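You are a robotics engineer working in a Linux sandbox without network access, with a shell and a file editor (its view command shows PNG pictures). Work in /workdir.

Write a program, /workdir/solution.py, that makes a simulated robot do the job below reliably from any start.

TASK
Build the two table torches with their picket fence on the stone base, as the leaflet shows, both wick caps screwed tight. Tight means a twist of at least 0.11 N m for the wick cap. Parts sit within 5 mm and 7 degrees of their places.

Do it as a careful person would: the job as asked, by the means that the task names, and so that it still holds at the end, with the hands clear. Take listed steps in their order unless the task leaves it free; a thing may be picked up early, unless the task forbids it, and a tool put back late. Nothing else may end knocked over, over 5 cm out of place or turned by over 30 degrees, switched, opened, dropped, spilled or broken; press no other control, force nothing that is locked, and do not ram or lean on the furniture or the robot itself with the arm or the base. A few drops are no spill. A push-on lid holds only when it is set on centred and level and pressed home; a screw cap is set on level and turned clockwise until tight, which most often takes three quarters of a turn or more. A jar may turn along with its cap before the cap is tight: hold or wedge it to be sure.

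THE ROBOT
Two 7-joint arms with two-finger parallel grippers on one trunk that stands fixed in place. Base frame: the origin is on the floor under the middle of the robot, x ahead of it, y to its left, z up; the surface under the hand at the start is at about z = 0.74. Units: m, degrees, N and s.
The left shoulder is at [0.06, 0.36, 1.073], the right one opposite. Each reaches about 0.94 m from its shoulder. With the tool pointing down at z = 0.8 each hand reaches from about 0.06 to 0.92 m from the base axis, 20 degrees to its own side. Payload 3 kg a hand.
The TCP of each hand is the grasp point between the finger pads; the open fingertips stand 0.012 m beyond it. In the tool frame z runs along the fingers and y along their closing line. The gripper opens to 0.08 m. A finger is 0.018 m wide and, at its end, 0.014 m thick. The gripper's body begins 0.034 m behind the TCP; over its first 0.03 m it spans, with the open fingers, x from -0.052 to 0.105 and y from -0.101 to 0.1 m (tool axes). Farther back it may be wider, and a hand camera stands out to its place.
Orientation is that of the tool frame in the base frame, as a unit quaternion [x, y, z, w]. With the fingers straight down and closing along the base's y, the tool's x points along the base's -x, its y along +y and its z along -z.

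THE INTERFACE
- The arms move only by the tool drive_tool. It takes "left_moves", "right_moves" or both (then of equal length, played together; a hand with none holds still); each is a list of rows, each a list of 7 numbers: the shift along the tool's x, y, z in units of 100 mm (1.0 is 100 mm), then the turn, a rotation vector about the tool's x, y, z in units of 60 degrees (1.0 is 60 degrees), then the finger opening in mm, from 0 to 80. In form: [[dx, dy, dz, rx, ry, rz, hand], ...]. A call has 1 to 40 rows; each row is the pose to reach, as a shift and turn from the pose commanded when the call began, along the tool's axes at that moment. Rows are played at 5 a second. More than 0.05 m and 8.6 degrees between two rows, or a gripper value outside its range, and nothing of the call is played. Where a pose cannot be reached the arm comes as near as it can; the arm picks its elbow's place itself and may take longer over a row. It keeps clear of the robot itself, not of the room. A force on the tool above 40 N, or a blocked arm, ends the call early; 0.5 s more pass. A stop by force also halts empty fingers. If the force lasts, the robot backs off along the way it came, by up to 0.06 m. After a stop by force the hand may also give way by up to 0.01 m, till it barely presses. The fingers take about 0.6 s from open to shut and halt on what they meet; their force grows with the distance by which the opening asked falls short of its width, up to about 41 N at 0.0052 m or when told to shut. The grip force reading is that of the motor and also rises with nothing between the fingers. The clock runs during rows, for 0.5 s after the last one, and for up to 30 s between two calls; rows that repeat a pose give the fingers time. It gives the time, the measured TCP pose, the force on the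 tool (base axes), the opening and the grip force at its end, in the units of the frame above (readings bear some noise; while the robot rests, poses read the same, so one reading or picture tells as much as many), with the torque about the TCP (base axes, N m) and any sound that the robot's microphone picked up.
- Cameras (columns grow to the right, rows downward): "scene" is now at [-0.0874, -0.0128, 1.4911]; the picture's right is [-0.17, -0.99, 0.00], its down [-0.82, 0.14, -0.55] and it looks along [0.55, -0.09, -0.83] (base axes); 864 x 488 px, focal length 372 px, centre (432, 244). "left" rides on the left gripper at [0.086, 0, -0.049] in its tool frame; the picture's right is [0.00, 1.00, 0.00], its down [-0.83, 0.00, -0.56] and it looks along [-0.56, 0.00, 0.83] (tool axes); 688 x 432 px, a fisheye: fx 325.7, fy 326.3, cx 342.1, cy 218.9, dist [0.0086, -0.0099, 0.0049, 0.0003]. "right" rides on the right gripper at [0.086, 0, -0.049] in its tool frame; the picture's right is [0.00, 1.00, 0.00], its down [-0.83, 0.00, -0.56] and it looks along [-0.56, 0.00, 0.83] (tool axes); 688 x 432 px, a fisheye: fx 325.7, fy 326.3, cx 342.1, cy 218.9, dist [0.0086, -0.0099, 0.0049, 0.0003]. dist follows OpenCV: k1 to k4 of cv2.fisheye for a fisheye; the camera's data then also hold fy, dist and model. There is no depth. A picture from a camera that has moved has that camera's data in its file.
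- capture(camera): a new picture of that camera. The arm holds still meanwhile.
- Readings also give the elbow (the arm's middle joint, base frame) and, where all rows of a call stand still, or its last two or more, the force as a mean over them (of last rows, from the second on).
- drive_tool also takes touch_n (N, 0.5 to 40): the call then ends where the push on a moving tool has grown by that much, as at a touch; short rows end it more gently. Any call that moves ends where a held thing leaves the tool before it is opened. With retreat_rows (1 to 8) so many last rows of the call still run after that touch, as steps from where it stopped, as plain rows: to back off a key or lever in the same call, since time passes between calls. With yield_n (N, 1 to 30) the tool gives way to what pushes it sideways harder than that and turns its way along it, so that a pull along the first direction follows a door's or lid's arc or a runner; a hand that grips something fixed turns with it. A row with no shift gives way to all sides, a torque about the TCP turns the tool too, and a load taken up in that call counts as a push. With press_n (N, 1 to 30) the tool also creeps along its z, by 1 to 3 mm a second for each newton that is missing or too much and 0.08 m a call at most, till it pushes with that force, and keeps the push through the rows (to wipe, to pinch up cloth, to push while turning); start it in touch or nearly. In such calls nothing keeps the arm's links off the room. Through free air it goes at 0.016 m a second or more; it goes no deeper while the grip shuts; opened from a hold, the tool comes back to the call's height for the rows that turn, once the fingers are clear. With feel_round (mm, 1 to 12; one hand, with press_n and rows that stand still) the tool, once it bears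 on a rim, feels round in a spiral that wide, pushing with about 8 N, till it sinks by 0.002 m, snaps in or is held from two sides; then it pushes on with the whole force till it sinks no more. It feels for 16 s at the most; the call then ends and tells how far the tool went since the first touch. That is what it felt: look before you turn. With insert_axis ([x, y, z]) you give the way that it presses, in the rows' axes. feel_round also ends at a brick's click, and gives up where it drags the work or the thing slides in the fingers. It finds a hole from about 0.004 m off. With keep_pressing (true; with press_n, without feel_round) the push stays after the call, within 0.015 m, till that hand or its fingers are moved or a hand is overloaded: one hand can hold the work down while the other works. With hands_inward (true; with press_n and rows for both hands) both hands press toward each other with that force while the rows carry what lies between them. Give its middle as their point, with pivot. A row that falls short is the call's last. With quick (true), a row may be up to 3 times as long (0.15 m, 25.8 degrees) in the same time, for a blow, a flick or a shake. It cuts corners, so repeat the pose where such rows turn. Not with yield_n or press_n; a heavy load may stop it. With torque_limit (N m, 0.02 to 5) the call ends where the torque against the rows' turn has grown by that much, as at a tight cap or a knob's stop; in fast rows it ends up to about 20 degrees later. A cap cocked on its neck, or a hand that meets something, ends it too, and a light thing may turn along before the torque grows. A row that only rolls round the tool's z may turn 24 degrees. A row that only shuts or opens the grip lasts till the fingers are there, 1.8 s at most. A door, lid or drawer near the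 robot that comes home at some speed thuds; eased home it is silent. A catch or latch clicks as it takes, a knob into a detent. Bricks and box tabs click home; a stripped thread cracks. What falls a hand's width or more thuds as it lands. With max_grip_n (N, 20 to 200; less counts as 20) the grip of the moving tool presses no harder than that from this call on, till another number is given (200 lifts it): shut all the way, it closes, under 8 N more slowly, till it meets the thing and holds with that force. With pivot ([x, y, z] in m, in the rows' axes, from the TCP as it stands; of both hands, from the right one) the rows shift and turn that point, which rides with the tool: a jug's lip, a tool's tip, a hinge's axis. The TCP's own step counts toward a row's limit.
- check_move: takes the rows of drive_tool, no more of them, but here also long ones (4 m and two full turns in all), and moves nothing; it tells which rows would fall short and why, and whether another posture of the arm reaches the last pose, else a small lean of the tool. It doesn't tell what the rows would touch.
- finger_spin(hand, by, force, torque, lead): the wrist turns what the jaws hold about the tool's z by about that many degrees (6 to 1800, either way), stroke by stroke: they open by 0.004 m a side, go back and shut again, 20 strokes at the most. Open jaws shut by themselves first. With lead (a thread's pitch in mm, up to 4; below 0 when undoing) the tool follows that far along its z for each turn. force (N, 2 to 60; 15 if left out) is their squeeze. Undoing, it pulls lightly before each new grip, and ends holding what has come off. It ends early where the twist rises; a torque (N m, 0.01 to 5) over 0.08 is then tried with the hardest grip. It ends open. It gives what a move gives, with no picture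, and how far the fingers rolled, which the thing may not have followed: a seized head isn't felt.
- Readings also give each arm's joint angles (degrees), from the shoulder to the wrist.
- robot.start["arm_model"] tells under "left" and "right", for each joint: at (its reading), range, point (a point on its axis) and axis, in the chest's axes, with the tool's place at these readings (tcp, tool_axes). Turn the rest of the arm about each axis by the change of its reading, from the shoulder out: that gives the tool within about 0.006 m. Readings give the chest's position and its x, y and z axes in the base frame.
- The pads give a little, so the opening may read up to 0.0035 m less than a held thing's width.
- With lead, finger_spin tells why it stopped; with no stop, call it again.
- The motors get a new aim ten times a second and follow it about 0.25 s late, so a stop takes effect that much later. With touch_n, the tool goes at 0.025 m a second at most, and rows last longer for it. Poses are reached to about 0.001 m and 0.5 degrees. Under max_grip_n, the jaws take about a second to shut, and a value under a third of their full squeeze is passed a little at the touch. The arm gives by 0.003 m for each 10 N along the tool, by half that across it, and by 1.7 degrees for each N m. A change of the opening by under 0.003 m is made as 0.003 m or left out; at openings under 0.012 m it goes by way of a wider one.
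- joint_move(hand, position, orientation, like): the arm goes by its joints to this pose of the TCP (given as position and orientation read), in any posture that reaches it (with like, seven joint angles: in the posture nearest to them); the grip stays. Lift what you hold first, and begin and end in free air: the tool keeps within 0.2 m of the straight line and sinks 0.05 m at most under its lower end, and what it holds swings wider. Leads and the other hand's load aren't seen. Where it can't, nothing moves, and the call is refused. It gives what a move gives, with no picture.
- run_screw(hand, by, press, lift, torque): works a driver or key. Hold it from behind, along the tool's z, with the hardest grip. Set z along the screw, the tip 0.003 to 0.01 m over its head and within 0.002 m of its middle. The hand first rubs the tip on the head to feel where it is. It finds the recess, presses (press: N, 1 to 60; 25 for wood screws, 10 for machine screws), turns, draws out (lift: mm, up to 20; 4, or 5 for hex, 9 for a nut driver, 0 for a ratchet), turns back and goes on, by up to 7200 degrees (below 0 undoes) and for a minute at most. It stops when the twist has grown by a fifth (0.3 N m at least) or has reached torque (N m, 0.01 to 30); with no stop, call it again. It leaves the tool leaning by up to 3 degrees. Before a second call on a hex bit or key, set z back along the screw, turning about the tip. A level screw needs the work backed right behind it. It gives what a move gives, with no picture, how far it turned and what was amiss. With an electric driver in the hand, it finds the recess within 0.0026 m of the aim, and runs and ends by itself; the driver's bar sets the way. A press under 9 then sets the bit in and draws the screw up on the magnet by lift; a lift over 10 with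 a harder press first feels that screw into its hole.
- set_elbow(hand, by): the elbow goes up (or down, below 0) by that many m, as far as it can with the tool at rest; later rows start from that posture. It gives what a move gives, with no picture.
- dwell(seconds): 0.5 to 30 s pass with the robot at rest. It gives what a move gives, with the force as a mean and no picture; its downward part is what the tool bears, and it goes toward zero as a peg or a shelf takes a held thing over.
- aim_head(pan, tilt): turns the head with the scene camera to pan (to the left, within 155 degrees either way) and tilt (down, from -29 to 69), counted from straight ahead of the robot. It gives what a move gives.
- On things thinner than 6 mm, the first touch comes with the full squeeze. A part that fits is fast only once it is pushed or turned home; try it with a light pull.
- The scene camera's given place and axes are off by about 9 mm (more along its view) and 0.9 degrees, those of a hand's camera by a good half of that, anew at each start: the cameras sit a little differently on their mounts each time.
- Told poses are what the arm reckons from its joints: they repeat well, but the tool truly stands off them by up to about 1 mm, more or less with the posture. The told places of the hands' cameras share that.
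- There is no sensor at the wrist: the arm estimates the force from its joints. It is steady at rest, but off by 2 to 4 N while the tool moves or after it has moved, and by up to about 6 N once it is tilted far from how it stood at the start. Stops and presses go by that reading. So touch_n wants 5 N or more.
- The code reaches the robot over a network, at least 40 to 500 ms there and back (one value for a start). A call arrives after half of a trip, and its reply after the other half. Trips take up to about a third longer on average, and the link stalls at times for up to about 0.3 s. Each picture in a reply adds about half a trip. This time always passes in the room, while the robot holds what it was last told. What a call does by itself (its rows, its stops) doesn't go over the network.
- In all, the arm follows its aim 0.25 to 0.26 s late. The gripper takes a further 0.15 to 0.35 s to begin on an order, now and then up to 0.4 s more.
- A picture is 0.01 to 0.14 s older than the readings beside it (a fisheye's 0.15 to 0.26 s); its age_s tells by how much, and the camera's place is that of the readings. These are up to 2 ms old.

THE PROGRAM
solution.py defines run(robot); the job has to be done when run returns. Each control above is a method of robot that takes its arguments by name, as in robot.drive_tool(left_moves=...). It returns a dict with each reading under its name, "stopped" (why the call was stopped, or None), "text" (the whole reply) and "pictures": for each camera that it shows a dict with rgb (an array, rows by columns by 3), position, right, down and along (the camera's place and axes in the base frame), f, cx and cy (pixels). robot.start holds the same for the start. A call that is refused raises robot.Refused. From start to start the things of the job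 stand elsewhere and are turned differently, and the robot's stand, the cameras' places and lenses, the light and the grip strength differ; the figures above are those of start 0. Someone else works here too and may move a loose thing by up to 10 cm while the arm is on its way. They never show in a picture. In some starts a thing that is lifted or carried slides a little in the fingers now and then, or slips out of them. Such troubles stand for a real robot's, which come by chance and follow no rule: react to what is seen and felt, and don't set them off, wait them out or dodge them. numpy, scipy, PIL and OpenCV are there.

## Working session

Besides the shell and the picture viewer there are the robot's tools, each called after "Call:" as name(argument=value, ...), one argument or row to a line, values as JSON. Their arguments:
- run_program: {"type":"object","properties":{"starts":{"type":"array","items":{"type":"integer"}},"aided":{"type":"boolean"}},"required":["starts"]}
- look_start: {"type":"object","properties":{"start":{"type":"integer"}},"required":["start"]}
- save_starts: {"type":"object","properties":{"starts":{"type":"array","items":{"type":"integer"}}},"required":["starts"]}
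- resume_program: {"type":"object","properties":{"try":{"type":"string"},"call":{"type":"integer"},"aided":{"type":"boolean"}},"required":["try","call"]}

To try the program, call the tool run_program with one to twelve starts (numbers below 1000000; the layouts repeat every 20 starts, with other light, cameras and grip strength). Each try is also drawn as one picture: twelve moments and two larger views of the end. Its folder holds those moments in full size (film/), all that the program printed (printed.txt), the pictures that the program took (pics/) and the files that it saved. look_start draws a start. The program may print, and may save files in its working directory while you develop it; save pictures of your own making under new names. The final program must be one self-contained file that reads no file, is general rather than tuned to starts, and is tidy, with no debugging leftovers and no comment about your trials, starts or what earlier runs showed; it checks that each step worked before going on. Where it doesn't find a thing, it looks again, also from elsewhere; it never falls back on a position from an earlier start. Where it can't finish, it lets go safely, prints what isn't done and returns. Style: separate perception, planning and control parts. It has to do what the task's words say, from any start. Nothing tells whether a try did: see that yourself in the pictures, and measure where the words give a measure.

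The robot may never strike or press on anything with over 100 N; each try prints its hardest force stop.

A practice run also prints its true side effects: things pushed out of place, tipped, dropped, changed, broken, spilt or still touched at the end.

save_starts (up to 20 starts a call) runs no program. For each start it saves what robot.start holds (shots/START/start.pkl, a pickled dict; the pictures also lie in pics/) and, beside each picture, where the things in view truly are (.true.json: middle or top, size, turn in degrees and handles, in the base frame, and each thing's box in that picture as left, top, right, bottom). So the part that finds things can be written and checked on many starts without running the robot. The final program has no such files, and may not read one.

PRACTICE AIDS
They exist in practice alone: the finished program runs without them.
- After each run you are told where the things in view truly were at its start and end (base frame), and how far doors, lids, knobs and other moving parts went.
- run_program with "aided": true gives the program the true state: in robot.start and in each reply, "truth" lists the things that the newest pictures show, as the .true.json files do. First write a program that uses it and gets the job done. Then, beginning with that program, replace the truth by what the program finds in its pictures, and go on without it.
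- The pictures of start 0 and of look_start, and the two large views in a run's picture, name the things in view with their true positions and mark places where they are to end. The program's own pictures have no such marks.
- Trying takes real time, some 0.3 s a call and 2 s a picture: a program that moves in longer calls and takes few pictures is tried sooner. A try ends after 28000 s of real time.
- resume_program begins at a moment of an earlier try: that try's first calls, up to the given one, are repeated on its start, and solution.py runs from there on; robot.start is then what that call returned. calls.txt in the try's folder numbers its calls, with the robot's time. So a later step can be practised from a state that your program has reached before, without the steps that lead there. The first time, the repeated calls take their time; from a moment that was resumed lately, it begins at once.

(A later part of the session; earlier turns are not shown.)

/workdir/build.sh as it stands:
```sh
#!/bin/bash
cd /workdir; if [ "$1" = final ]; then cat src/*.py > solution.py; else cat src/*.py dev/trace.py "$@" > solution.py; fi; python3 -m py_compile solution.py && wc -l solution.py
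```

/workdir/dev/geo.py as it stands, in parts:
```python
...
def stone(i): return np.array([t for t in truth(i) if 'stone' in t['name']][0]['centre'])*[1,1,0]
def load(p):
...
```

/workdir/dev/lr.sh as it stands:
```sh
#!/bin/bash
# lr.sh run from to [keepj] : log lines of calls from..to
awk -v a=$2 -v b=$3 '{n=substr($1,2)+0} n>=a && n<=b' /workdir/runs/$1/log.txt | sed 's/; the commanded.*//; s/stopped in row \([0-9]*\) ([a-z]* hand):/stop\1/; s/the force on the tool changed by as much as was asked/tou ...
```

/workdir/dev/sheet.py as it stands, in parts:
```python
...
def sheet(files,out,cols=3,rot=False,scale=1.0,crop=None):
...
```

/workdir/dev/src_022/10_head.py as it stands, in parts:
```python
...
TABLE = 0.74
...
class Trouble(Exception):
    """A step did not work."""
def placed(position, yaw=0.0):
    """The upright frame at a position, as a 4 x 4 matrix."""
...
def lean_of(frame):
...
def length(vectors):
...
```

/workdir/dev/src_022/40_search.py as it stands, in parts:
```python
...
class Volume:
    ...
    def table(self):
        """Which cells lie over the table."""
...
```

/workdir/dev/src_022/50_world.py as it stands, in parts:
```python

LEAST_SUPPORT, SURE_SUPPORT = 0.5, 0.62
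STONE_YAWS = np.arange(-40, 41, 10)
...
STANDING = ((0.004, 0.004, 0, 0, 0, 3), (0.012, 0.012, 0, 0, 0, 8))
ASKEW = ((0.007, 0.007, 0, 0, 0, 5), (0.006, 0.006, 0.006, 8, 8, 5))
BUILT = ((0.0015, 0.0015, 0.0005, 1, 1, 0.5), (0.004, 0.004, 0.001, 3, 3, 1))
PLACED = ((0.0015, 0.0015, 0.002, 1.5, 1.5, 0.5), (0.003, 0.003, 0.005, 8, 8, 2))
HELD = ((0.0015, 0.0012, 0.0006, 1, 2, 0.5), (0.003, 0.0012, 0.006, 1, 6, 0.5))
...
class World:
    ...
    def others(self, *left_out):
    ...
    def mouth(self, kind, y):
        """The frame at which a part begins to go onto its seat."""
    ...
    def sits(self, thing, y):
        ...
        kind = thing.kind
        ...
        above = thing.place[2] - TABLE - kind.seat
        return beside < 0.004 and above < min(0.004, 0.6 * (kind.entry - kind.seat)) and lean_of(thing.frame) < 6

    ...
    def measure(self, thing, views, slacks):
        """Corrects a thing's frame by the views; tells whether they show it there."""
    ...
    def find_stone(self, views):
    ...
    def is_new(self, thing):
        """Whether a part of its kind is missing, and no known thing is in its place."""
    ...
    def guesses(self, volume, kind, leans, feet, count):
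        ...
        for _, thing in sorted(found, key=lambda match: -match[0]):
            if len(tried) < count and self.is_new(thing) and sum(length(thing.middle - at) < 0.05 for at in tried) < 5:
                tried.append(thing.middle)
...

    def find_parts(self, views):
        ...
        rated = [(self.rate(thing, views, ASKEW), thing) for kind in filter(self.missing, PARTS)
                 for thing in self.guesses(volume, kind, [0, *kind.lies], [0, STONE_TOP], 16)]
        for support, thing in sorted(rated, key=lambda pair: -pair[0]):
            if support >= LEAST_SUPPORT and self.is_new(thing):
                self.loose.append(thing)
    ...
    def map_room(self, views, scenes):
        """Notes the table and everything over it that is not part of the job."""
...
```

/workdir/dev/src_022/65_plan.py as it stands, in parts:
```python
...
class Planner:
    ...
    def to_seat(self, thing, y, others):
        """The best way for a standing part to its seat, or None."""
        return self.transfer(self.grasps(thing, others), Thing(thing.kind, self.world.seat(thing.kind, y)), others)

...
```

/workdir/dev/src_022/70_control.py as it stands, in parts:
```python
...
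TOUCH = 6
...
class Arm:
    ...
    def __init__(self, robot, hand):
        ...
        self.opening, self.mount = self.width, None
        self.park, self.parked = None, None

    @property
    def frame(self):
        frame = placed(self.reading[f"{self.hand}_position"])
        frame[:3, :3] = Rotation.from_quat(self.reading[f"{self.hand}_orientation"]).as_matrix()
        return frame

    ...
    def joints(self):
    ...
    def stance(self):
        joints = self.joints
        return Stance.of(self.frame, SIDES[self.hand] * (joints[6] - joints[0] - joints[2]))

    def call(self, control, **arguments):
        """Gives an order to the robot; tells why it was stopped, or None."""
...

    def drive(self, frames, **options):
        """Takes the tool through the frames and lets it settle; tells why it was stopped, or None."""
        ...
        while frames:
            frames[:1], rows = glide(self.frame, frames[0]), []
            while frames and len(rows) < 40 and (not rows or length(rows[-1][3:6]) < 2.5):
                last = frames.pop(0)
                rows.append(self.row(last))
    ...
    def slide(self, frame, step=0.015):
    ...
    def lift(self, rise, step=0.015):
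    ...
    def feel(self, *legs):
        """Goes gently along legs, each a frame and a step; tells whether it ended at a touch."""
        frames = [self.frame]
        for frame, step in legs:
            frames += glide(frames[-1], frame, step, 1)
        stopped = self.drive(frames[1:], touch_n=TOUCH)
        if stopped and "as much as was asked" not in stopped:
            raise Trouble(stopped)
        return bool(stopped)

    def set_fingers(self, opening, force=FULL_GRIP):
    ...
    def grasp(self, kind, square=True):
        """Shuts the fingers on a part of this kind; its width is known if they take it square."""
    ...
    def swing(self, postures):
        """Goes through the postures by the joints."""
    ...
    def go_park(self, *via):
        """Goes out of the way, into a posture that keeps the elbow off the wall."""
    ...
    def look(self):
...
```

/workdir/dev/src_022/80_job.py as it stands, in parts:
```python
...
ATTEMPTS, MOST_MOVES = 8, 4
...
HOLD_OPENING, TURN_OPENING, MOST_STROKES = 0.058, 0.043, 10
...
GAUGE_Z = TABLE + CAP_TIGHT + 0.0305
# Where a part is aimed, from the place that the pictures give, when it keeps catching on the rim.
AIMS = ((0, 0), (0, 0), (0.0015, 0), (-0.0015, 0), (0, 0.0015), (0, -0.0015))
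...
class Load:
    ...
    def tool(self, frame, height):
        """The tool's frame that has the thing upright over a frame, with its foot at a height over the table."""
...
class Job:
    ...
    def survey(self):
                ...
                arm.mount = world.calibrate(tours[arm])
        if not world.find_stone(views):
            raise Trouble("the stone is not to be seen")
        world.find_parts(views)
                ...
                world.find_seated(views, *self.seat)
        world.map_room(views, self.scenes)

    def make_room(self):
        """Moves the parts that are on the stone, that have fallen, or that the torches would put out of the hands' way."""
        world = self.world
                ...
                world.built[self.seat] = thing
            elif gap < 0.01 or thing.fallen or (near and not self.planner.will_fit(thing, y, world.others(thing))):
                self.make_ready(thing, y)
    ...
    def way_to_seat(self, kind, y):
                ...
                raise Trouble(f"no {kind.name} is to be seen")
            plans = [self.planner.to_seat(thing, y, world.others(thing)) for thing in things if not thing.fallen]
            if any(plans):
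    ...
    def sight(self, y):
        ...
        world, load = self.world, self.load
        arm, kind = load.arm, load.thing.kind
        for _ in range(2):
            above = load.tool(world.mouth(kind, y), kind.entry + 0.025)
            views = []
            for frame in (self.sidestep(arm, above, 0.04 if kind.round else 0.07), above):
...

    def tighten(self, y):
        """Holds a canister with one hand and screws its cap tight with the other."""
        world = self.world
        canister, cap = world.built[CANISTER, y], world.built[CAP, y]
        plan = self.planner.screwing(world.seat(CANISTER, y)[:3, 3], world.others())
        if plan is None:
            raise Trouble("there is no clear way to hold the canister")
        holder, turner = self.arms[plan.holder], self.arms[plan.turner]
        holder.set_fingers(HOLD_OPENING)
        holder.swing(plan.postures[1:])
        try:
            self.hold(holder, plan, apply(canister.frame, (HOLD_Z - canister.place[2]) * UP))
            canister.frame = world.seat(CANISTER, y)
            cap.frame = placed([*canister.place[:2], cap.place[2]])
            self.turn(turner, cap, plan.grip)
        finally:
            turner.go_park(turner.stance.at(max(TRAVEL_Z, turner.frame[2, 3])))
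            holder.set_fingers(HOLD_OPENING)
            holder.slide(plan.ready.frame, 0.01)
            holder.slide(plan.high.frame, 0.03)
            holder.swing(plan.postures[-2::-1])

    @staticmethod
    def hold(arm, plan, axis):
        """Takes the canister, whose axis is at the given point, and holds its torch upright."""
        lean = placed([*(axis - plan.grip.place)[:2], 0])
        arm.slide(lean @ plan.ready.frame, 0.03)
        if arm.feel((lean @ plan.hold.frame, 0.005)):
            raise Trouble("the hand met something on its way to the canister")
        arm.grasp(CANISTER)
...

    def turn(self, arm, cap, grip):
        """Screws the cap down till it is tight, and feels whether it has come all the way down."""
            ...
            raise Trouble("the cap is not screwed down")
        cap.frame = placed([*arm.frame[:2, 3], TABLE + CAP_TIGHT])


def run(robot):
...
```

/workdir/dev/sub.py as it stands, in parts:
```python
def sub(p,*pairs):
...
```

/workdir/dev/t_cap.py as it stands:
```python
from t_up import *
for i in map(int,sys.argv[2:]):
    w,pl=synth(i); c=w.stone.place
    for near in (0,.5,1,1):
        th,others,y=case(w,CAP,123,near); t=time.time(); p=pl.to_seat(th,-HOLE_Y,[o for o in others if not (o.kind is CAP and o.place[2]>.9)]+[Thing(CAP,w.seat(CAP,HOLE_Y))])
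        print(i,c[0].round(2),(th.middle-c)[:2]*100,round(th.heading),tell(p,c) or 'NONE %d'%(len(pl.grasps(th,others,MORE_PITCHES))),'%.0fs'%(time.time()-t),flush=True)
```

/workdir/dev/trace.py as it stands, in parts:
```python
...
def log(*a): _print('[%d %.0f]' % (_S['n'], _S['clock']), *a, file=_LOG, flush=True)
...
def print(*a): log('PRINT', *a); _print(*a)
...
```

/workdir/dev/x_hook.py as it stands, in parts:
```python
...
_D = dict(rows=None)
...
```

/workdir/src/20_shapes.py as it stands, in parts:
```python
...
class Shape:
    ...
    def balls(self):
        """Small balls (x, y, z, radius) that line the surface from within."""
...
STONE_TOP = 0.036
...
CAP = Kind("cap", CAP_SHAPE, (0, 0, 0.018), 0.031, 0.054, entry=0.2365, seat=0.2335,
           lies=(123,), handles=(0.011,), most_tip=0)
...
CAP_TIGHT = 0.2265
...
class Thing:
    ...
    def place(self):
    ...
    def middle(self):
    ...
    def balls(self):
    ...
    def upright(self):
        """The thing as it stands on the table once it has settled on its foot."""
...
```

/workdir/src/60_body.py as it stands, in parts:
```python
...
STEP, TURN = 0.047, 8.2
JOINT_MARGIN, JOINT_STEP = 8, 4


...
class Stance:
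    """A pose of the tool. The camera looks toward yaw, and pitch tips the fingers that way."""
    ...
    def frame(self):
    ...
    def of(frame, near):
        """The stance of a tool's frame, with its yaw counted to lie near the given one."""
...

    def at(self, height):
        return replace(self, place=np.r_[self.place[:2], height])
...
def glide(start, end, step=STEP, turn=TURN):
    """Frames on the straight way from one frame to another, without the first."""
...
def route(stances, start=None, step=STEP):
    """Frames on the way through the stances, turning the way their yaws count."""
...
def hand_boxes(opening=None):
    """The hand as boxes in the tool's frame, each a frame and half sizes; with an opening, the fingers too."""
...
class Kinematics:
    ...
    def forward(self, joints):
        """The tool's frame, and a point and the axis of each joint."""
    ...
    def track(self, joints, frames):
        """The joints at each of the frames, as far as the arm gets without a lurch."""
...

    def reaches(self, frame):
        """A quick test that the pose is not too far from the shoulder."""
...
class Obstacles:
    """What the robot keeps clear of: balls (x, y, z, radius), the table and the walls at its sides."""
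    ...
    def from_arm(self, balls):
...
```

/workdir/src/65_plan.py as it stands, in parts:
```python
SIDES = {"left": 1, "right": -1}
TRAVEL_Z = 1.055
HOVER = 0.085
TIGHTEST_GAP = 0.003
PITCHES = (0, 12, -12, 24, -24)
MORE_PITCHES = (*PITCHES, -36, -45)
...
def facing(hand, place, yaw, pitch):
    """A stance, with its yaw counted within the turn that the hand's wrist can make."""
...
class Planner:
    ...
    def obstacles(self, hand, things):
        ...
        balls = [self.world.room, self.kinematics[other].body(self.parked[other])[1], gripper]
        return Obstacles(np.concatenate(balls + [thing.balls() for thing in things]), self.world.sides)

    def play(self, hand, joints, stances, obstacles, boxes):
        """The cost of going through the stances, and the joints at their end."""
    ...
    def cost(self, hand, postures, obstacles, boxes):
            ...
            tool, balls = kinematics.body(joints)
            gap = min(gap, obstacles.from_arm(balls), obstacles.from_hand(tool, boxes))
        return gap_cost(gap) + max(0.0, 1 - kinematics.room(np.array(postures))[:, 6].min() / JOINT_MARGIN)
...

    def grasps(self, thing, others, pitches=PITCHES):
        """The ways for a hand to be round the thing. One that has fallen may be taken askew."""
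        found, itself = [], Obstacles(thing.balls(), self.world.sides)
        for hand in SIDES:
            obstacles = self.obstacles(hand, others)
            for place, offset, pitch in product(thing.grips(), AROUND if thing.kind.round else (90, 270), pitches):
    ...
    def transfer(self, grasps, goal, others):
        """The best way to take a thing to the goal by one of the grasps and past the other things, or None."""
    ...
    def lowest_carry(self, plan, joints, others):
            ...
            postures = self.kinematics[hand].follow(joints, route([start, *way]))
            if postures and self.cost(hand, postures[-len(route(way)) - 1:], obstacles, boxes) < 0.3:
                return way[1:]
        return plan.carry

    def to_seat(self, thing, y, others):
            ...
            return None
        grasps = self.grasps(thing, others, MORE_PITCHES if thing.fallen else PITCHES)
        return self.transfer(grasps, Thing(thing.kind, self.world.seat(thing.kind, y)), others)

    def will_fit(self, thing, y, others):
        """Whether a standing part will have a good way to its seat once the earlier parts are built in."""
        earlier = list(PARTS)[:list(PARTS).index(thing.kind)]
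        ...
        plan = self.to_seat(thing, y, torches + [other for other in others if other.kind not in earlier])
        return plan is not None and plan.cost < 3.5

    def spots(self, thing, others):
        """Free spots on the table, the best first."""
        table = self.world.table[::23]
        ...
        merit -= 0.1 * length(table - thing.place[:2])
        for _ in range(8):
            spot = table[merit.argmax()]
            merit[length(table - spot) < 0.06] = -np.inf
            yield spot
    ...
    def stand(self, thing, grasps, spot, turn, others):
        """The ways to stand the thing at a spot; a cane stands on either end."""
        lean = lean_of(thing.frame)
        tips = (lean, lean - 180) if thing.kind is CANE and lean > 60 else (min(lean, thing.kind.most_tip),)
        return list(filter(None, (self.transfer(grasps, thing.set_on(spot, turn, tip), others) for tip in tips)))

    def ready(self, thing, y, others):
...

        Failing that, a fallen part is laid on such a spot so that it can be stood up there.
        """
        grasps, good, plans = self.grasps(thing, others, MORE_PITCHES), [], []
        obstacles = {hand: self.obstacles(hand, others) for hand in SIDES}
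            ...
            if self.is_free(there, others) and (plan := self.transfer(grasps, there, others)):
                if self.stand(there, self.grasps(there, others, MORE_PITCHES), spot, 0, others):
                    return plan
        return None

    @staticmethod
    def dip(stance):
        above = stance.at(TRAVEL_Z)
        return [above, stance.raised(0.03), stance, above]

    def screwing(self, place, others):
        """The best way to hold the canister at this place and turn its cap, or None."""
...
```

```bash
cd /workdir/dev; python3 - <<'EOF'
from sub import sub
sub('src/50_world.py',
('LEAST_SUPPORT, SURE_SUPPORT = 0.5, 0.62','LEAST_SUPPORT, SURE_SUPPORT = 0.55, 0.62'),
('ASKEW = ((0.007, 0.007, 0, 0, 0, 5),','ASKEW = ((0.007, 0.007, 0, 0, 0, 10),'),
('(0.004, 0.004, 0.001, 3, 3, 1))','(0.006, 0.006, 0.001, 3, 3, 1))'),
('PLACED = ((0.0015, 0.0015, 0.002, 1.5, 1.5, 0.5), (0.003,','PLACED = ((0.0015, 0.0015, 0.002, 1.5, 1.5, 0.5), (0.007, 0.007, 0.001, 2, 2, 1), (0.003,'),
('''        return beside < 0.004 and above < min(0.004, 0.6 * (kind.entry - kind.seat)) and lean_of(thing.frame) < 6''',
'''        return beside < 0.012 and above < min(0.004, kind.entry - kind.seat) and lean_of(thing.frame) < 7'''),
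('for at in tried) < 5:','for at in tried) < 9:'),
('[0, STONE_TOP], 16)]','[0, STONE_TOP], 24)]'),
('if support >= LEAST_SUPPORT and self.is_new(thing):','if support >= SURE_SUPPORT and self.is_new(thing):'))
sub('src/60_body.py',
('JOINT_MARGIN, JOINT_STEP = 8, 4','JOINT_MARGIN, JOINT_STEP = 8, 4\nELBOW_RADIUS = 0.12'),
('''    def reaches(self, frame):''','''    def steps_within(self, joints, frames, sides):
        """Through how many of the frames the elbow keeps off the walls at these sides."""
        for count, posture in enumerate(self.track(joints, frames)):
            if not sides[0] + ELBOW_RADIUS < self.forward(posture)[1][3, 1] < sides[1] - ELBOW_RADIUS:
                return count
        return len(frames)

    def reaches(self, frame):'''))
sub('src/65_plan.py',
('''            gap = min(gap, obstacles.from_arm(balls), obstacles''','''            gap = min(gap, obstacles.from_arm(balls) - ARM_DOUBT, obstacles'''),
('TIGHTEST_GAP = 0.003\n','TIGHTEST_GAP, ARM_DOUBT = 0.003, 0.005\n'),
('''            if postures and self.cost(hand, postures[-len(route(way)) - 1:], obstacles, boxes) < 0.3:
                return way[1:]
''','''            if postures and self.cost(hand, postures[-len(route(way)) - 1:], obstacles, boxes) < 0.3:
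                if self.play(hand, postures[-1], [way[-1], *self.dip(plan.release)[1:]], obstacles, hand_boxes())[0] < plan.cost:
                    return way[1:]
'''),
('''        """Whether a standing part will have a good way''','''        """Whether a part will have a good way'''),
('return plan is not None and plan.cost < 3.5','return plan is not None and plan.cost < (5 if thing.fallen else 3.5)'),
('''        """Free spots on the table, the best first."""''','''        """Free spots on the table: the best on the thing's side of the stone, then those on the other."""'''),
('''        for _ in range(8):
            spot = table[merit.argmax()]
''','''        same_side = (table[:, 1] > self.world.middle[1]) == (thing.place[1] > self.world.middle[1])
        for own in [True] * 7 + [False] * 4:
            spot = table[np.where(same_side == own, merit, -np.inf).argmax()]
'''),
('''        lean = lean_of(thing.frame)
        tips =''','''        lean = lean_of(thing.frame)
        if thing.fallen and not thing.kind.most_tip:
            return []
        tips ='''),
('''        Failing that, a fallen part is laid on such a spot so that it can be stood up there.''',
 '''        Failing that, a fallen part is laid on such a spot, turned so that the next grip can set it upright.'''),
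('''                if self.stand(there, self.grasps(there, others, MORE_PITCHES), spot, 0, others):
''','''                if self.will_fit(there, y, others) or self.stand(there, self.grasps(there, others), spot, 0, others):
'''),
('''    def grasps(self, thing, others, pitches=PITCHES):''','''    def grasps(self, thing, others):'''),
('''        found, itself = [], Obstacles(thing.balls(), self.world.sides)
''','''        found, itself = [], Obstacles(thing.balls(), self.world.sides)
        pitches = MORE_PITCHES if thing.fallen else PITCHES
'''),
('''        grasps = self.grasps(thing, others, MORE_PITCHES if thing.fallen else PITCHES)
        return self.transfer(grasps, Thing(''','''        return self.transfer(self.grasps(thing, others), Thing('''),
('self.grasps(thing, others, MORE_PITCHES), [], []','self.grasps(thing, others), [], []'))
sub('src/70_control.py',
('self.park, self.parked = None, None','self.park, self.parked, self.sides = None, None, (-np.inf, np.inf)'),
('''        return Stance.of(self.frame, SIDES[self.hand] * (joints[6] - joints[0] - joints[2]))
''','''        stance = Stance.of(self.frame, SIDES[self.hand] * (joints[6] - joints[0] - joints[2]))
        return facing(self.hand, stance.place, stance.yaw, stance.pitch) if stance.level else stance
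'''),
('''            frames[:1], rows = glide(self.frame, frames[0]), []
            while frames and len(rows) < 40 and''','''            frames[:1], rows = glide(self.frame, frames[0]), []
            most = self.free_rows(frames[:40])
            while frames and len(rows) < most and'''),
('''    def drive(self, frames, **options):''','''    def free_rows(self, frames):
        """How many of the frames can be run now. An elbow that would swing out to a wall is raised first."""
        if self.kinematics.steps_within(self.joints, frames, self.sides) < min(3, len(frames)):
            self.call("set_elbow", hand=self.hand, by=0.15)
        return max(3, self.kinematics.steps_within(self.joints, frames, self.sides))

    def drive(self, frames, **options):'''),
('''        """Goes gently along legs, each a frame and a step; tells whether it ended at a touch."""
        frames = [self.frame]
''','''        """Goes gently along legs, each a frame and a step; tells whether it ended at a touch.

        The force is read from the joints, so only a touch that comes twice at one place counts.
        """
        frames, touched = [self.frame], None
'''),
('''        stopped = self.drive(frames[1:], touch_n=TOUCH)
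        if stopped and "as much as was asked" not in stopped:
            raise Trouble(stopped)
        return bool(stopped)
''','''        while len(frames) > 1 and (stopped := self.drive(frames[1:], touch_n=TOUCH)):
            if "as much as was asked" not in stopped:
                raise Trouble(stopped)
            here = self.frame[:3, 3]
            if touched is not None and length(here - touched) < 0.004:
                return True
            touched, frames = here, frames[length(np.array(frames)[:, :3, 3] - here).argmin():]
        return False
'''))
sub('src/60_body.py',
('''    def at(self, height):''','''    @property
    def level(self):
        return abs(self.pitch) > 70

    def at(self, height):'''))
sub('src/80_job.py',
('''        world.map_room(views, self.scenes)
''','''        world.map_room(views, self.scenes)
        for arm in tours:
            arm.sides = world.sides
'''),
('elif gap < 0.01 or thing.fallen or (near and not self.planner.will_fit(thing, y, world.others(thing))):',
 'elif gap < 0.01 or (thing.fallen or near) and not self.planner.will_fit(thing, y, world.others(thing)):'),
(' for thing in things if not thing.fallen]',' for thing in things]'),
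('''        arm, kind = load.arm, load.thing.kind
        for _ in range(2):
            above = load.tool(world.mouth(kind, y), kind.entry + 0.025)
''','''        arm, kind, level = load.arm, load.thing.kind, load.plan.release.level
        for _ in range(2):
            above = load.tool(world.mouth(kind, y), kind.entry + (0.06 if level else 0.025))
'''),
('            if not world.find_stone(views):\n                raise Trouble("the stone is no longer','            if not (level or world.find_stone(views)):\n                raise Trouble("the stone is no longer'),
(('    def tighten(self, y):','    @staticmethod\n    def hold('),'''    def tighten(self, y):
        """Holds a canister with one hand and screws its cap tight with the other, and leaves the torch upright."""
        world = self.world
        cap, seat = world.built[CAP, y], world.seat(CAP, y)[:3, 3]
        plan = self.planner.screwing(seat, world.others())
        if plan is None:
            raise Trouble("there is no clear way to hold the canister")
        holder, turner = self.arms[plan.holder], self.arms[plan.turner]
        holder.set_fingers(HOLD_OPENING)
        holder.swing(plan.postures[1:])
        try:
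            for again in range(MOST_MOVES):
                self.hold(holder, plan, cap.place)
                cap.frame = placed([*seat[:2], cap.place[2]])
                if not again:
                    self.turn(turner, cap, plan.grip)
                self.unhand(holder, plan)
                if not world.measure(cap, [turner.look()], BUILT):
                    raise Trouble("the cap is not seen clearly")
                if length((cap.place - seat)[:2]) < MOST_OFF:
                    return
            raise Trouble("the torch does not stay upright")
        finally:
            turner.go_park(turner.stance.at(max(TRAVEL_Z, turner.frame[2, 3])))
            self.unhand(holder, plan)
            holder.slide(plan.high.frame, 0.03)
            holder.swing(plan.postures[-2::-1])

'''),
('''    def turn(self, arm, cap, grip):''','''    @staticmethod
    def unhand(arm, plan):
        arm.set_fingers(HOLD_OPENING)
        arm.slide(plan.ready.frame, 0.01)

    def turn(self, arm, cap, grip):'''),
('''        cap.frame = placed([*arm.frame[:2, 3], TABLE + CAP_TIGHT])
''','''        cap.frame = placed([*arm.frame[:2, 3], TABLE + CAP_TIGHT])
        arm.lift(0.04)
'''),
('# Where a part is aimed','# How far a finished torch may lean, as measured at its cap.\nMOST_OFF = 0.003\n# Where a part is aimed'))
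EOF
sed -i 's/,MORE_PITCHES))/))/g' t_up.py t_cap.py; python3 t_plan.py 4 18 0 9 | cut -c1-120 | grep -v "cost [01]\.[0-9]* via 000 0 [0-9.]*s$"; python3 - <<'EOF'
import re
s=open('t_up.py').read(); print(s[-700:])
EOF
```

```text
start 4 [0.6  0.03] 9 [-23. -11.  27. 128.   6.  62.   0.]
     fence [-0.13 -0.13] right pitch   0 yaw  -80   90 cost 6.04 via 000 0 0.3s
  canister [0.17 0.07]  left pitch   0 yaw -195    0 cost 4.50 via 100 0 5.5s
       cap [-0.13 -0.28] right pitch   0 yaw  -30    0 cost 0.62 via 000 0 0.7s  screw ('left', -90, 30) 0.3s
       cap [-0.11 -0.34] right pitch   0 yaw   45   15 cost 0.66 via 000 0 0.7s  screw ('right', 90, -30) 0.3s
start 18 [ 0.75 -0.02] 9 [-26. -11.  23. 129.   5.  62.  -5.]
     fence [-0.11  0.01]  left pitch   0 yaw  -99  -90 cost 2.69 via 000 0 0.1s
       cap [-0.11 -0.16] right pitch  12 yaw    0    0 cost 1.69 via 000 0 0.5s  screw ('right', 12, -30) 0.3s
       cap [-0.03 -0.18] right pitch   0 yaw   90    0 cost 1.08 via 000 0 0.5s  screw ('left', -12, 30) 0.3s
start 0 [ 0.45 -0.02] 9 [-23. -26.  20. 142.  10.  63. -10.]
     fence [-0.13  0.09]  left pitch   0 yaw  -76  -90 cost 2.63 via 000 0 0.2s
  canister [-0.07 -0.27] right pitch   0 yaw -120    0 cost 1.01 via 100 0 1.3s
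       cap [ 0.04 -0.37] right pitch   0 yaw    0    0 cost 0.40 via 000 0 0.4s  screw ('left', -90, 30) 0.3s
       cap [-0.09 -0.39] right pitch -12 yaw    0    0 cost 1.70 via 000 0 0.7s  screw ('right', 90, -30) 0.3s
start 9 [0.5  0.03] 9 [-23. -17.  26. 134.   8.  62.  -2.]
     fence [-0.14 -0.12] right pitch   0 yaw   65   90 cost 2.65 via 000 0 0.1s
       cap [0.12 0.02] NONE 0 1.9s  screw ('left', -90, 30) 0.3s
       cap [-0.04 -0.29] right pitch   0 yaw    0    0 cost 0.48 via 000 0 0.7s  screw ('right', 90, -30) 0.3s
t,rng.uniform(-180,180))
        if w.apart(th.balls(),others).min()>.003 and cdist(th.balls()[:,:2],w.room[w.room[:,2]<.8,:2]).min()>.003 and th.middle[0]>c[0]-.18: break
    return th,others,-HOLE_Y if second else HOLE_Y
if __name__=='__main__':
 for i in map(int,sys.argv[2:]):
    w,pl=synth(i); c=w.stone.place
    for k,lean in ((CANE,90),(BASKET,76),(CANISTER,90),(CAP,123)):
      for near in (0,1):
        th,others,y=case(w,k,lean,near); t=time.time(); p=pl.ready(th,y,others)
        print(i,k.name,(th.middle-c)[:2]*100,round(th.heading),tell(p,c) or 'NONE %d %d'%(len(pl.grasps(th,others)),len(pl.grasps(th,[o for o in others if o not in w.loose]))),'%.0fs'%(time.time()-t),flush=True)
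```

```bash
cd /workdir; cat > dev/x_real.py <<'EOF'
# the real job with drops at random rows
_P = dict(cane=.5, fence=.3, basket=.45, canister=.45, cap=.8); _done = set(); _pick = Job.pick; _lg = Job.let_go
def _pk(s, plan):
    if 'rng' not in _D: _D['rng'] = np.random.default_rng(int(s.world.stone.place[0] * 1e8))
    th, rng = plan.grasp.thing, _D['rng']; _D['rows'] = None
    if s.seat and s.seat[0] is th.kind and plan.goal.lowest > .005 and s.seat not in _done:
        _done.add(s.seat)
        if rng.random() < _P[th.kind.name]:
            n = int((th.kind.entry + .04) / .015 + length(th.place - plan.goal.place) / .03) + 8
            _D['rows'] = int(rng.integers(3, n)); log('# will drop', th.kind.name, _D['rows'], n)
    return _pick(s, plan)
Job.pick = _pk
def _l(s): _D['rows'] = None; return _lg(s)
Job.let_go = _l
EOF
./build.sh dev/x_hook.py dev/x_real.py
```

```text
1896 solution.py
```

Call:
run_program(
  starts=[301,303,306,312,313,317],
  aided=true,
)

```text
start 301: the program ran to its end; ended at 1645 s after 661 calls; force stops 0; side effects: none; picture: runs/023_start301/film.png
truly, at the start (base frame, m): small picket fence middle [0.301, 0.04, 0.779], turned 94.0 degrees; bamboo cane middle [0.432, 0.292, 0.816], turned -107.0 degrees; torch basket middle [0.42, 0.431, 0.784], turned 154.0 degrees; torch canister middle [0.423, -0.15, 0.773], turned -3.0 degrees; bamboo cane middle [0.413, 0.231, 0.816], turned -107.0 degrees; torch basket middle [0.314, 0.288, 0.784], turned -145.0 degrees; torch canister middle [0.308, -0.182, 0.773], turned 178.0 degrees; wick cap middle [0.514, -0.219, 0.756], turned -24.0 degrees; wick cap middle [0.345, -0.12, 0.756], turned 125.0 degrees; leaflet middle [0.748, -0.193, 0.873],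 turned -103.0 degrees; pink rugby ball middle [0.6, 0.41, 0.796], turned -87.0 degrees; torch base stone middle [0.45, 0.03, 0.758], turned -90.0 degrees; cane holder middle [0.423, 0.262, 0.755], turned -107.0 degrees
truly, at the end (base frame, m): small picket fence middle [0.448, 0.031, 0.815], turned -90.0 degrees; bamboo cane middle [0.45, 0.1, 0.818], turned -79.0 degrees; torch basket middle [0.45, 0.101, 0.91], turned 154.0 degrees; torch canister middle [0.449, 0.102, 0.944], turned -62.0 degrees; bamboo cane middle [0.45, -0.04, 0.818], turned -101.0 degrees; torch basket middle [0.45, -0.04, 0.91], turned -161.0 degrees; torch canister middle [0.45, -0.038, 0.944], turned 53.0 degrees; wick cap middle [0.518, -0.227, 0.756], turned 14.0 degrees; wick cap middle [0.449, 0.102, 0.983], turned 109.0 degrees; pink rugby ball middle [0.6, 0.41, 0.796], turned -87.0 degrees; cane holder middle [0.423, 0.262, 0.755], turned -107.0 degrees; leaflet middle [0.748, -0.193, 0.873], turned -103.0 degrees
Trying to fit the left cane: the held thing left the tool.
Trying to fit the right cane: the held thing left the tool.
Trying to fit the picket fence: the held thing left the tool.
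Trying to fit the left basket: the held thing left the tool.
Trying to fit the right canister: the held thing left the tool.
Trying to fit the left cap: the held thing left the tool.
Trying to fit the right cap: no cap is to be seen.
Trying to fit the right cap: the cap is no longer where it was.
Trying to fit the right cap: no cap is to be seen.
Trying to fit the right cap: the cap is no longer where it was.
Trying to fit the right cap: the cap is no longer where it was.
Trying to fit the right cap: the cap is no longer where it was.
Trying to fit the right cap: the cap is no longer where it was.
Trying to fit the right cap: the cap is no longer where it was.
Not done: fit the right cap, tighten the right cap.

start 303: the program ran to its end; ended at 267 s after 197 calls; force stops 0; side effects: none; picture: runs/023_start303/film.png
truly, at the start (base frame, m): small picket fence middle [0.38, 0.001, 0.779], turned 84.0 degrees; bamboo cane middle [0.507, 0.246, 0.816], turned -71.0 degrees; torch basket middle [0.396, 0.181, 0.784], turned -142.0 degrees; torch canister middle [0.484, -0.308, 0.773], turned 120.0 degrees; bamboo cane middle [0.527, 0.185, 0.816], turned -71.0 degrees; torch basket middle [0.394, 0.297, 0.784], turned -5.0 degrees; torch canister middle [0.389, -0.215, 0.773], turned -81.0 degrees; wick cap middle [0.474, -0.402, 0.756], turned -50.0 degrees; wick cap middle [0.316, -0.344, 0.756], turned -144.0 degrees; cane holder middle [0.517, 0.216, 0.755], turned -71.0 degrees; pink rugby ball middle [0.65, 0.36, 0.796], turned -87.0 degrees; leaflet middle [0.833, -0.289, 0.873], turned -78.0 degrees; torch base stone middle [0.5, -0.02, 0.758], turned -90.0 degrees
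truly, at the end (base frame, m): small picket fence middle [0.38, 0.001, 0.779], turned 84.0 degrees; bamboo cane middle [0.507, 0.246, 0.816], turned -71.0 degrees; torch basket middle [0.396, 0.181, 0.784], turned -142.0 degrees; torch canister middle [0.484, -0.308, 0.773], turned 120.0 degrees; bamboo cane middle [0.527, 0.185, 0.816], turned -71.0 degrees; torch basket middle [0.394, 0.297, 0.784], turned -5.0 degrees; torch canister middle [0.389, -0.215, 0.773], turned -81.0 degrees; wick cap middle [0.474, -0.402, 0.756], turned -50.0 degrees; wick cap middle [0.316, -0.344, 0.756], turned -144.0 degrees; pink rugby ball middle [0.65, 0.36, 0.796], turned -87.0 degrees; cane holder middle [0.517, 0.216, 0.755], turned -71.0 degrees; leaflet middle [0.833, -0.289, 0.873], turned -78.0 degrees
Trying to fit the left cane: the stone and the fingers are not seen clearly.
Trying to fit the left cane: the stone and the fingers are not seen clearly.
Trying to fit the left cane: the stone and the fingers are not seen clearly.
Trying to fit the left cane: the stone and the fingers are not seen clearly.
Trying to fit the left cane: the stone and the fingers are not seen clearly.
Trying to fit the left cane: the stone and the fingers are not seen clearly.
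Trying to fit the left cane: the stone and the fingers are not seen clearly.
Trying to fit the left cane: the stone and the fingers are not seen clearly.
Not done: fit the left cane, fit the right cane, fit the picket fence, fit the left basket, fit the right basket, fit the left canister, fit the right canister, fit the left cap, tighten the left cap, fit the right cap, tighten the right cap.

start 306: the program ran to its end; ended at 921 s after 396 calls; force stops 0; side effects: none; picture: runs/023_start306/film.png
truly, at the start (base frame, m): small picket fence middle [0.48, -0.018, 0.779], turned -84.0 degrees; bamboo cane middle [0.603, 0.275, 0.816], turned -82.0 degrees; torch basket middle [0.468, 0.227, 0.784], turned 69.0 degrees; torch canister middle [0.549, -0.22, 0.773], turned 161.0 degrees; bamboo cane middle [0.611, 0.212, 0.816], turned -82.0 degrees; torch basket middle [0.552, 0.419, 0.784], turned -70.0 degrees; torch canister middle [0.444, -0.253, 0.773], turned -42.0 degrees; wick cap middle [0.628, -0.235, 0.756], turned 158.0 degrees; wick cap middle [0.512, -0.309, 0.756], turned 49.0 degrees; cane holder middle [0.607, 0.244, 0.755], turned -82.0 degrees; pink rugby ball middle [0.75, 0.41, 0.796], turned -87.0 degrees; torch base stone middle [0.6, 0.03, 0.758], turned -90.0 degrees; leaflet middle [0.838, -0.267, 0.873], turned -79.0 degrees
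truly, at the end (base frame, m): small picket fence middle [0.441, 0.016, 0.779], turned -86.0 degrees; bamboo cane middle [0.701, -0.066, 0.75], turned -50.0 degrees; torch basket middle [0.468, 0.227, 0.784], turned 69.0 degrees; torch canister middle [0.549, -0.22, 0.773], turned 161.0 degrees; bamboo cane middle [0.6, 0.1, 0.818], turned -24.0 degrees; torch basket middle [0.552, 0.419, 0.784], turned -70.0 degrees; torch canister middle [0.444, -0.253, 0.773], turned -42.0 degrees; wick cap middle [0.628, -0.235, 0.756], turned 158.0 degrees; wick cap middle [0.512, -0.309, 0.756], turned 49.0 degrees; pink rugby ball middle [0.75, 0.41, 0.796], turned -87.0 degrees; cane holder middle [0.607, 0.244, 0.755], turned -82.0 degrees; leaflet middle [0.838, -0.267, 0.873], turned -79.0 degrees
Trying to fit the right cane: the held thing left the tool.
Trying to fit the picket fence: the seat for the fence is not seen clearly.
Trying to fit the picket fence: the fence is no longer where it was.
Trying to fit the picket fence: the seat for the fence is not seen clearly.
Trying to fit the picket fence: the seat for the fence is not seen clearly.
Trying to fit the picket fence: the seat for the fence is not seen clearly.
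Trying to fit the picket fence: the seat for the fence is not seen clearly.
Trying to fit the picket fence: the seat for the fence is not seen clearly.
Trying to fit the picket fence: the seat for the fence is not seen clearly.
Not done: fit the picket fence, fit the left basket, fit the right basket, fit the left canister, fit the right canister, fit the left cap, tighten the left cap, fit the right cap, tighten the right cap.

start 312: the program ran to its end; ended at 1589 s after 659 calls; force stops 0; side effects: none; picture: runs/023_start312/film.png
truly, at the start (base frame, m): small picket fence middle [0.37, -0.051, 0.779], turned 71.0 degrees; bamboo cane middle [0.493, 0.275, 0.816], turned -94.0 degrees; torch basket middle [0.354, 0.124, 0.784], turned 68.0 degrees; torch canister middle [0.45, -0.383, 0.773], turned 162.0 degrees; bamboo cane middle [0.489, 0.211, 0.816], turned -94.0 degrees; torch basket middle [0.393, 0.225, 0.784], turned 129.0 degrees; torch canister middle [0.446, -0.202, 0.773], turned 27.0 degrees; wick cap middle [0.561, -0.157, 0.756], turned 10.0 degrees; wick cap middle [0.455, -0.282, 0.756], turned -42.0 degrees; leaflet middle [0.814, -0.25, 0.873], turned -107.0 degrees; pink rugby ball middle [0.65, 0.41, 0.796], turned -87.0 degrees; cane holder middle [0.491, 0.243, 0.755], turned -94.0 degrees; torch base stone middle [0.5, 0.03, 0.758], turned -90.0 degrees
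truly, at the end (base frame, m): small picket fence middle [0.498, 0.03, 0.815], turned -90.0 degrees; bamboo cane middle [0.501, 0.101, 0.818], turned -98.0 degrees; torch basket middle [0.5, -0.04, 0.91], turned 71.0 degrees; torch canister middle [0.499, -0.04, 0.944], turned -74.0 degrees; bamboo cane middle [0.5, -0.04, 0.818], turned 175.0 degrees; torch basket middle [0.501, 0.101, 0.91], turned 159.0 degrees; torch canister middle [0.501, 0.101, 0.944], turned 27.0 degrees; wick cap middle [0.501, 0.101, 0.983], turned -80.0 degrees; wick cap middle [0.451, 0.274, 0.756], turned -11.0 degrees; pink rugby ball middle [0.65, 0.41, 0.796], turned -87.0 degrees; cane holder middle [0.496, 0.24, 0.755], turned -93.0 degrees; leaflet middle [0.814, -0.25, 0.873], turned -107.0 degrees
Trying to fit the left cane: the held thing left the tool.
Trying to fit the left basket: the held thing left the tool.
Trying to fit the right basket: the held thing left the tool.
Trying to fit the right canister: the held thing left the tool.
Trying to fit the left cap: the held thing left the tool.
Trying to fit the right cap: no cap is to be seen.
Trying to fit the right cap: the cap is no longer where it was.
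Trying to fit the right cap: the hand met something on its way to the cap.
Trying to fit the right cap: no cap is to be seen.
Trying to fit the right cap: the cap is no longer where it was.
Trying to fit the right cap: the cap is no longer where it was.
Trying to fit the right cap: the cap is no longer where it was.
Trying to fit the right cap: there is no clear way for the cap.
Not done: fit the right cap, tighten the right cap.

start 313: the program ran to its end; ended at 1487 s after 648 calls; force stops 0; side effects: none; picture: runs/023_start313/film.png
truly, at the start (base frame, m): small picket fence middle [0.427, -0.068, 0.779], turned -100.0 degrees; bamboo cane middle [0.532, 0.285, 0.816], turned -113.0 degrees; torch basket middle [0.671, 0.112, 0.784], turned -31.0 degrees; torch canister middle [0.644, -0.21, 0.773], turned 82.0 degrees; bamboo cane middle [0.507, 0.226, 0.816], turned -113.0 degrees; torch basket middle [0.554, 0.387, 0.784], turned 180.0 degrees; torch canister middle [0.517, -0.261, 0.773], turned 4.0 degrees; wick cap middle [0.524, -0.145, 0.756], turned -2.0 degrees; wick cap middle [0.667, -0.139, 0.756], turned 154.0 degrees; cane holder middle [0.519, 0.256, 0.755], turned -113.0 degrees; leaflet middle [0.835, -0.243, 0.873], turned -93.0 degrees; pink rugby ball middle [0.7, 0.41, 0.796], turned -87.0 degrees; torch base stone middle [0.55, 0.03, 0.758], turned -90.0 degrees
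truly, at the end (base frame, m): small picket fence middle [0.548, 0.03, 0.815], turned -90.0 degrees; bamboo cane middle [0.55, 0.099, 0.818], turned -169.0 degrees; torch basket middle [0.55, -0.04, 0.91], turned -44.0 degrees; torch canister middle [0.551, -0.041, 0.944], turned -75.0 degrees; bamboo cane middle [0.55, -0.04, 0.818], turned -113.0 degrees; torch basket middle [0.55, 0.099, 0.91], turned 179.0 degrees; torch canister middle [0.551, 0.1, 0.944], turned 1.0 degrees; wick cap middle [0.551, 0.1, 0.983], turned -62.0 degrees; wick cap middle [0.643, -0.079, 0.756], turned 158.0 degrees; pink rugby ball middle [0.7, 0.41, 0.796], turned -87.0 degrees; cane holder middle [0.519, 0.256, 0.755], turned -113.0 degrees; leaflet middle [0.835, -0.243, 0.873], turned -93.0 degrees
Trying to fit the left cane: the held thing left the tool.
Trying to fit the right basket: the held thing left the tool.
Trying to fit the left canister: the held thing left the tool.
Trying to fit the left canister: the canister is no longer where it was.
Trying to fit the right canister: there is no clear way for the canister.
Trying to fit the right canister: there is no clear way for the canister.
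Trying to fit the right canister: there is no clear way for the canister.
Trying to fit the left cap: the held thing left the tool.
Trying to fit the right cap: there is no clear way for the cap.
Trying to fit the right cap: there is no clear way for the cap.
Trying to fit the right cap: there is no clear way for the cap.
Trying to fit the right cap: there is no clear way for the cap.
Trying to fit the right cap: there is no clear way for the cap.
Trying to fit the right cap: there is no clear way for the cap.
Trying to fit the right cap: there is no clear way for the cap.
Trying to fit the right cap: there is no clear way for the cap.
Not done: fit the right cap, tighten the right cap.

start 317: the program ran to its end; ended at 628 s after 254 calls; force stops 0; side effects: none; picture: runs/023_start317/film.png
truly, at the start (base frame, m): small picket fence middle [0.381, -0.097, 0.779], turned 79.0 degrees; bamboo cane middle [0.485, 0.357, 0.816], turned -89.0 degrees; torch basket middle [0.66, 0.175, 0.784], turned -58.0 degrees; torch canister middle [0.571, -0.279, 0.773], turned -95.0 degrees; bamboo cane middle [0.487, 0.293, 0.816], turned -89.0 degrees; torch basket middle [0.393, 0.315, 0.784], turned 150.0 degrees; torch canister middle [0.437, -0.358, 0.773], turned 116.0 degrees; wick cap middle [0.539, -0.138, 0.756], turned -28.0 degrees; wick cap middle [0.508, -0.257, 0.756], turned 24.0 degrees; leaflet middle [0.738, -0.231, 0.873], turned -84.0 degrees; torch base stone middle [0.5, 0.03, 0.758], turned -90.0 degrees; cane holder middle [0.486, 0.325, 0.755], turned -89.0 degrees; pink rugby ball middle [0.65, 0.41, 0.796], turned -87.0 degrees
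truly, at the end (base frame, m): small picket fence middle [0.381, -0.097, 0.779], turned 79.0 degrees; bamboo cane middle [0.487, 0.329, 0.84], turned -97.0 degrees; torch basket middle [0.66, 0.175, 0.784], turned -58.0 degrees; torch canister middle [0.571, -0.279, 0.773], turned -95.0 degrees; bamboo cane middle [0.487, 0.293, 0.816], turned -89.0 degrees; torch basket middle [0.393, 0.315, 0.784], turned 150.0 degrees; torch canister middle [0.437, -0.358, 0.773], turned 116.0 degrees; wick cap middle [0.384, 0.206, 0.756], turned -43.0 degrees; wick cap middle [0.508, -0.257, 0.756], turned 24.0 degrees; pink rugby ball middle [0.65, 0.41, 0.796], turned -87.0 degrees; cane holder middle [0.486, 0.325, 0.755], turned -89.0 degrees; leaflet middle [0.738, -0.231, 0.873], turned -84.0 degrees
Trying to fit the left cane: the held thing left the tool.
Trying to fit the left cane: the cane is no longer where it was.
Trying to fit the left cane: the hand met something on its way to the cane.
Trying to fit the left cane: the cane is no longer where it was.
Trying to fit the left cane: the cane is no longer where it was.
Trying to fit the left cane: the cane is no longer where it was.
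Trying to fit the left cane: the cane is no longer where it was.
Trying to fit the left cane: the hand met something on its way to the cane.
Not done: fit the left cane, fit the right cane, fit the picket fence, fit the left basket, fit the right basket, fit the left canister, fit the right canister, fit the left cap, tighten the left cap, fit the right cap, tighten the right cap.
```

```bash
cd /workdir; dev/lr.sh 023_start303 1 52 | grep "fit \|PRINT" | cut -c1-190 | head -30; cd dev; python3 - <<'EOF'
import glob,cv2,numpy as np
P=sorted(glob.glob('/workdir/runs/023_start303/pics/*'));P=[p for p in P if p.endswith('png')][4:16]
from sheet import sheet
sheet([cv2.imread(p) for p in (P[0],P[3],P[5],P[8])],'/workdir/view/a.png',cols=2); print(P)
EOF
```

```text
[29 38] fit fingers HELD n5 sup 0.74 at [ 452.6 23.5 1029.9] lean 179.9 yaw -125.0 by [0. 0. 0.] [0. 0. 0.] [ 8.7 -0.7 5. ] [0.0, 0.0, 0.0]
[29 38] fit stone n5 sup 0.96 at [500. -20.7 739.8] lean 0.0 yaw 0.1 by [-7.5 6.6 -0.2] [-0. -0. 0.1] [ 8.8 -0.6 5. ] [0.38, -0.37, -0.26]
[29 38] fit fingers HELD n5 sup 0.80 at [ 452.6 23.5 1029.9] lean 179.9 yaw -125.0 by [0. 0. 0.] [0. 0. 0.] [ 9. -0.4 5. ] [0.38, -0.37, -0.26]
[29 38] fit stone n5 sup 0.96 at [500.1 -20.6 739.9] lean 0.0 yaw 0.1 by [ 0. 0. -0.1] [-0. -0. -0.] [ 9.1 -0.3 5. ] [0.42, -0.41, -0.28]
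[29 38] fit fingers HELD n5 sup 0.80 at [ 452.6 23.5 1029.9] lean 179.9 yaw -125.0 by [0. 0. 0.] [0. 0. 0.] [ 9.1 -0.3 5. ] [0.42, -0.41, -0.28]
[29 38] fit stone n5 sup 0.96 at [500.1 -20.6 739.9] lean 0.0 yaw 0.1 by [ 0. 0. -0.1] [-0. -0. -0.] [ 9.1 -0.3 5. ] [0.42, -0.42, -0.28]
[29 38] fit fingers HELD n5 sup 0.28 at [ 452.4 -57.3 1030.2] lean 179.9 yaw 125.2 by [0. 0. 0.] [0. 0. 0.] [-2.3 0.9 -6.6] [0.0, 0.0, 0.0]
[29 38] fit stone n5 sup 0.35 at [500.4 -25.1 739.4] lean 0.0 yaw 0.1 by [-7.1 -2.9 -0.6] [-0. -0. 0.1] [-2.2 1. -6.7] [0.27, 0.73, -0.2]
[29 38] fit fingers HELD n5 sup 0.29 at [ 452.4 -57.3 1030.2] lean 179.9 yaw 125.2 by [0. 0. 0.] [0. 0. 0.] [-3.8 1.4 -6.7] [0.27, 0.73, -0.2]
[29 38] fit stone n5 sup 0.35 at [500.4 -25.1 739.7] lean 0.0 yaw 0.1 by [ 0. 0.1 -0.3] [-0. -0. 0.] [-3.7 1.5 -6.7] [0.33, 0.95, -0.15]
[29 38] fit fingers HELD n5 sup 0.29 at [ 452.4 -57.3 1030.2] lean 179.9 yaw 125.2 by [0. 0. 0.] [0. 0. 0.] [-3.8 1.9 -6.1] [0.33, 0.95, -0.15]
[29 38] fit stone n5 sup 0.35 at [500.5 -24.9 739.6] lean 0.0 yaw 0.1 by [ 0.1 0.1 -0.4] [-0. -0. -0.] [-3.7 2. -6.1] [0.45, 0.96, -0.1]
[29 38] PRINT Trying to fit the left cane: the stone and the fingers are not seen clearly.
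['/workdir/runs/023_start303/pics/008_left.png', '/workdir/runs/023_start303/pics/010_left.png', '/workdir/runs/023_start303/pics/013_left.png', '/workdir/runs/023_start303/pics/015_left.png', '/workdir/runs/023_start303/pics/018_left.png', '/workdir/runs/023_start303/pics/023_right.png', '/workdir/runs/023_start303/pics/025_right.png', '/workdir/runs/023_start303/pics/028_right.png', '/workdir/runs/023_start303/pics/030_right.png', '/workdir/runs/023_start303/pics/033_right.png', '/workdir/runs/023_start303/pics/038_left.png', '/workdir/runs/023_start303/pics/040_left.png']
```

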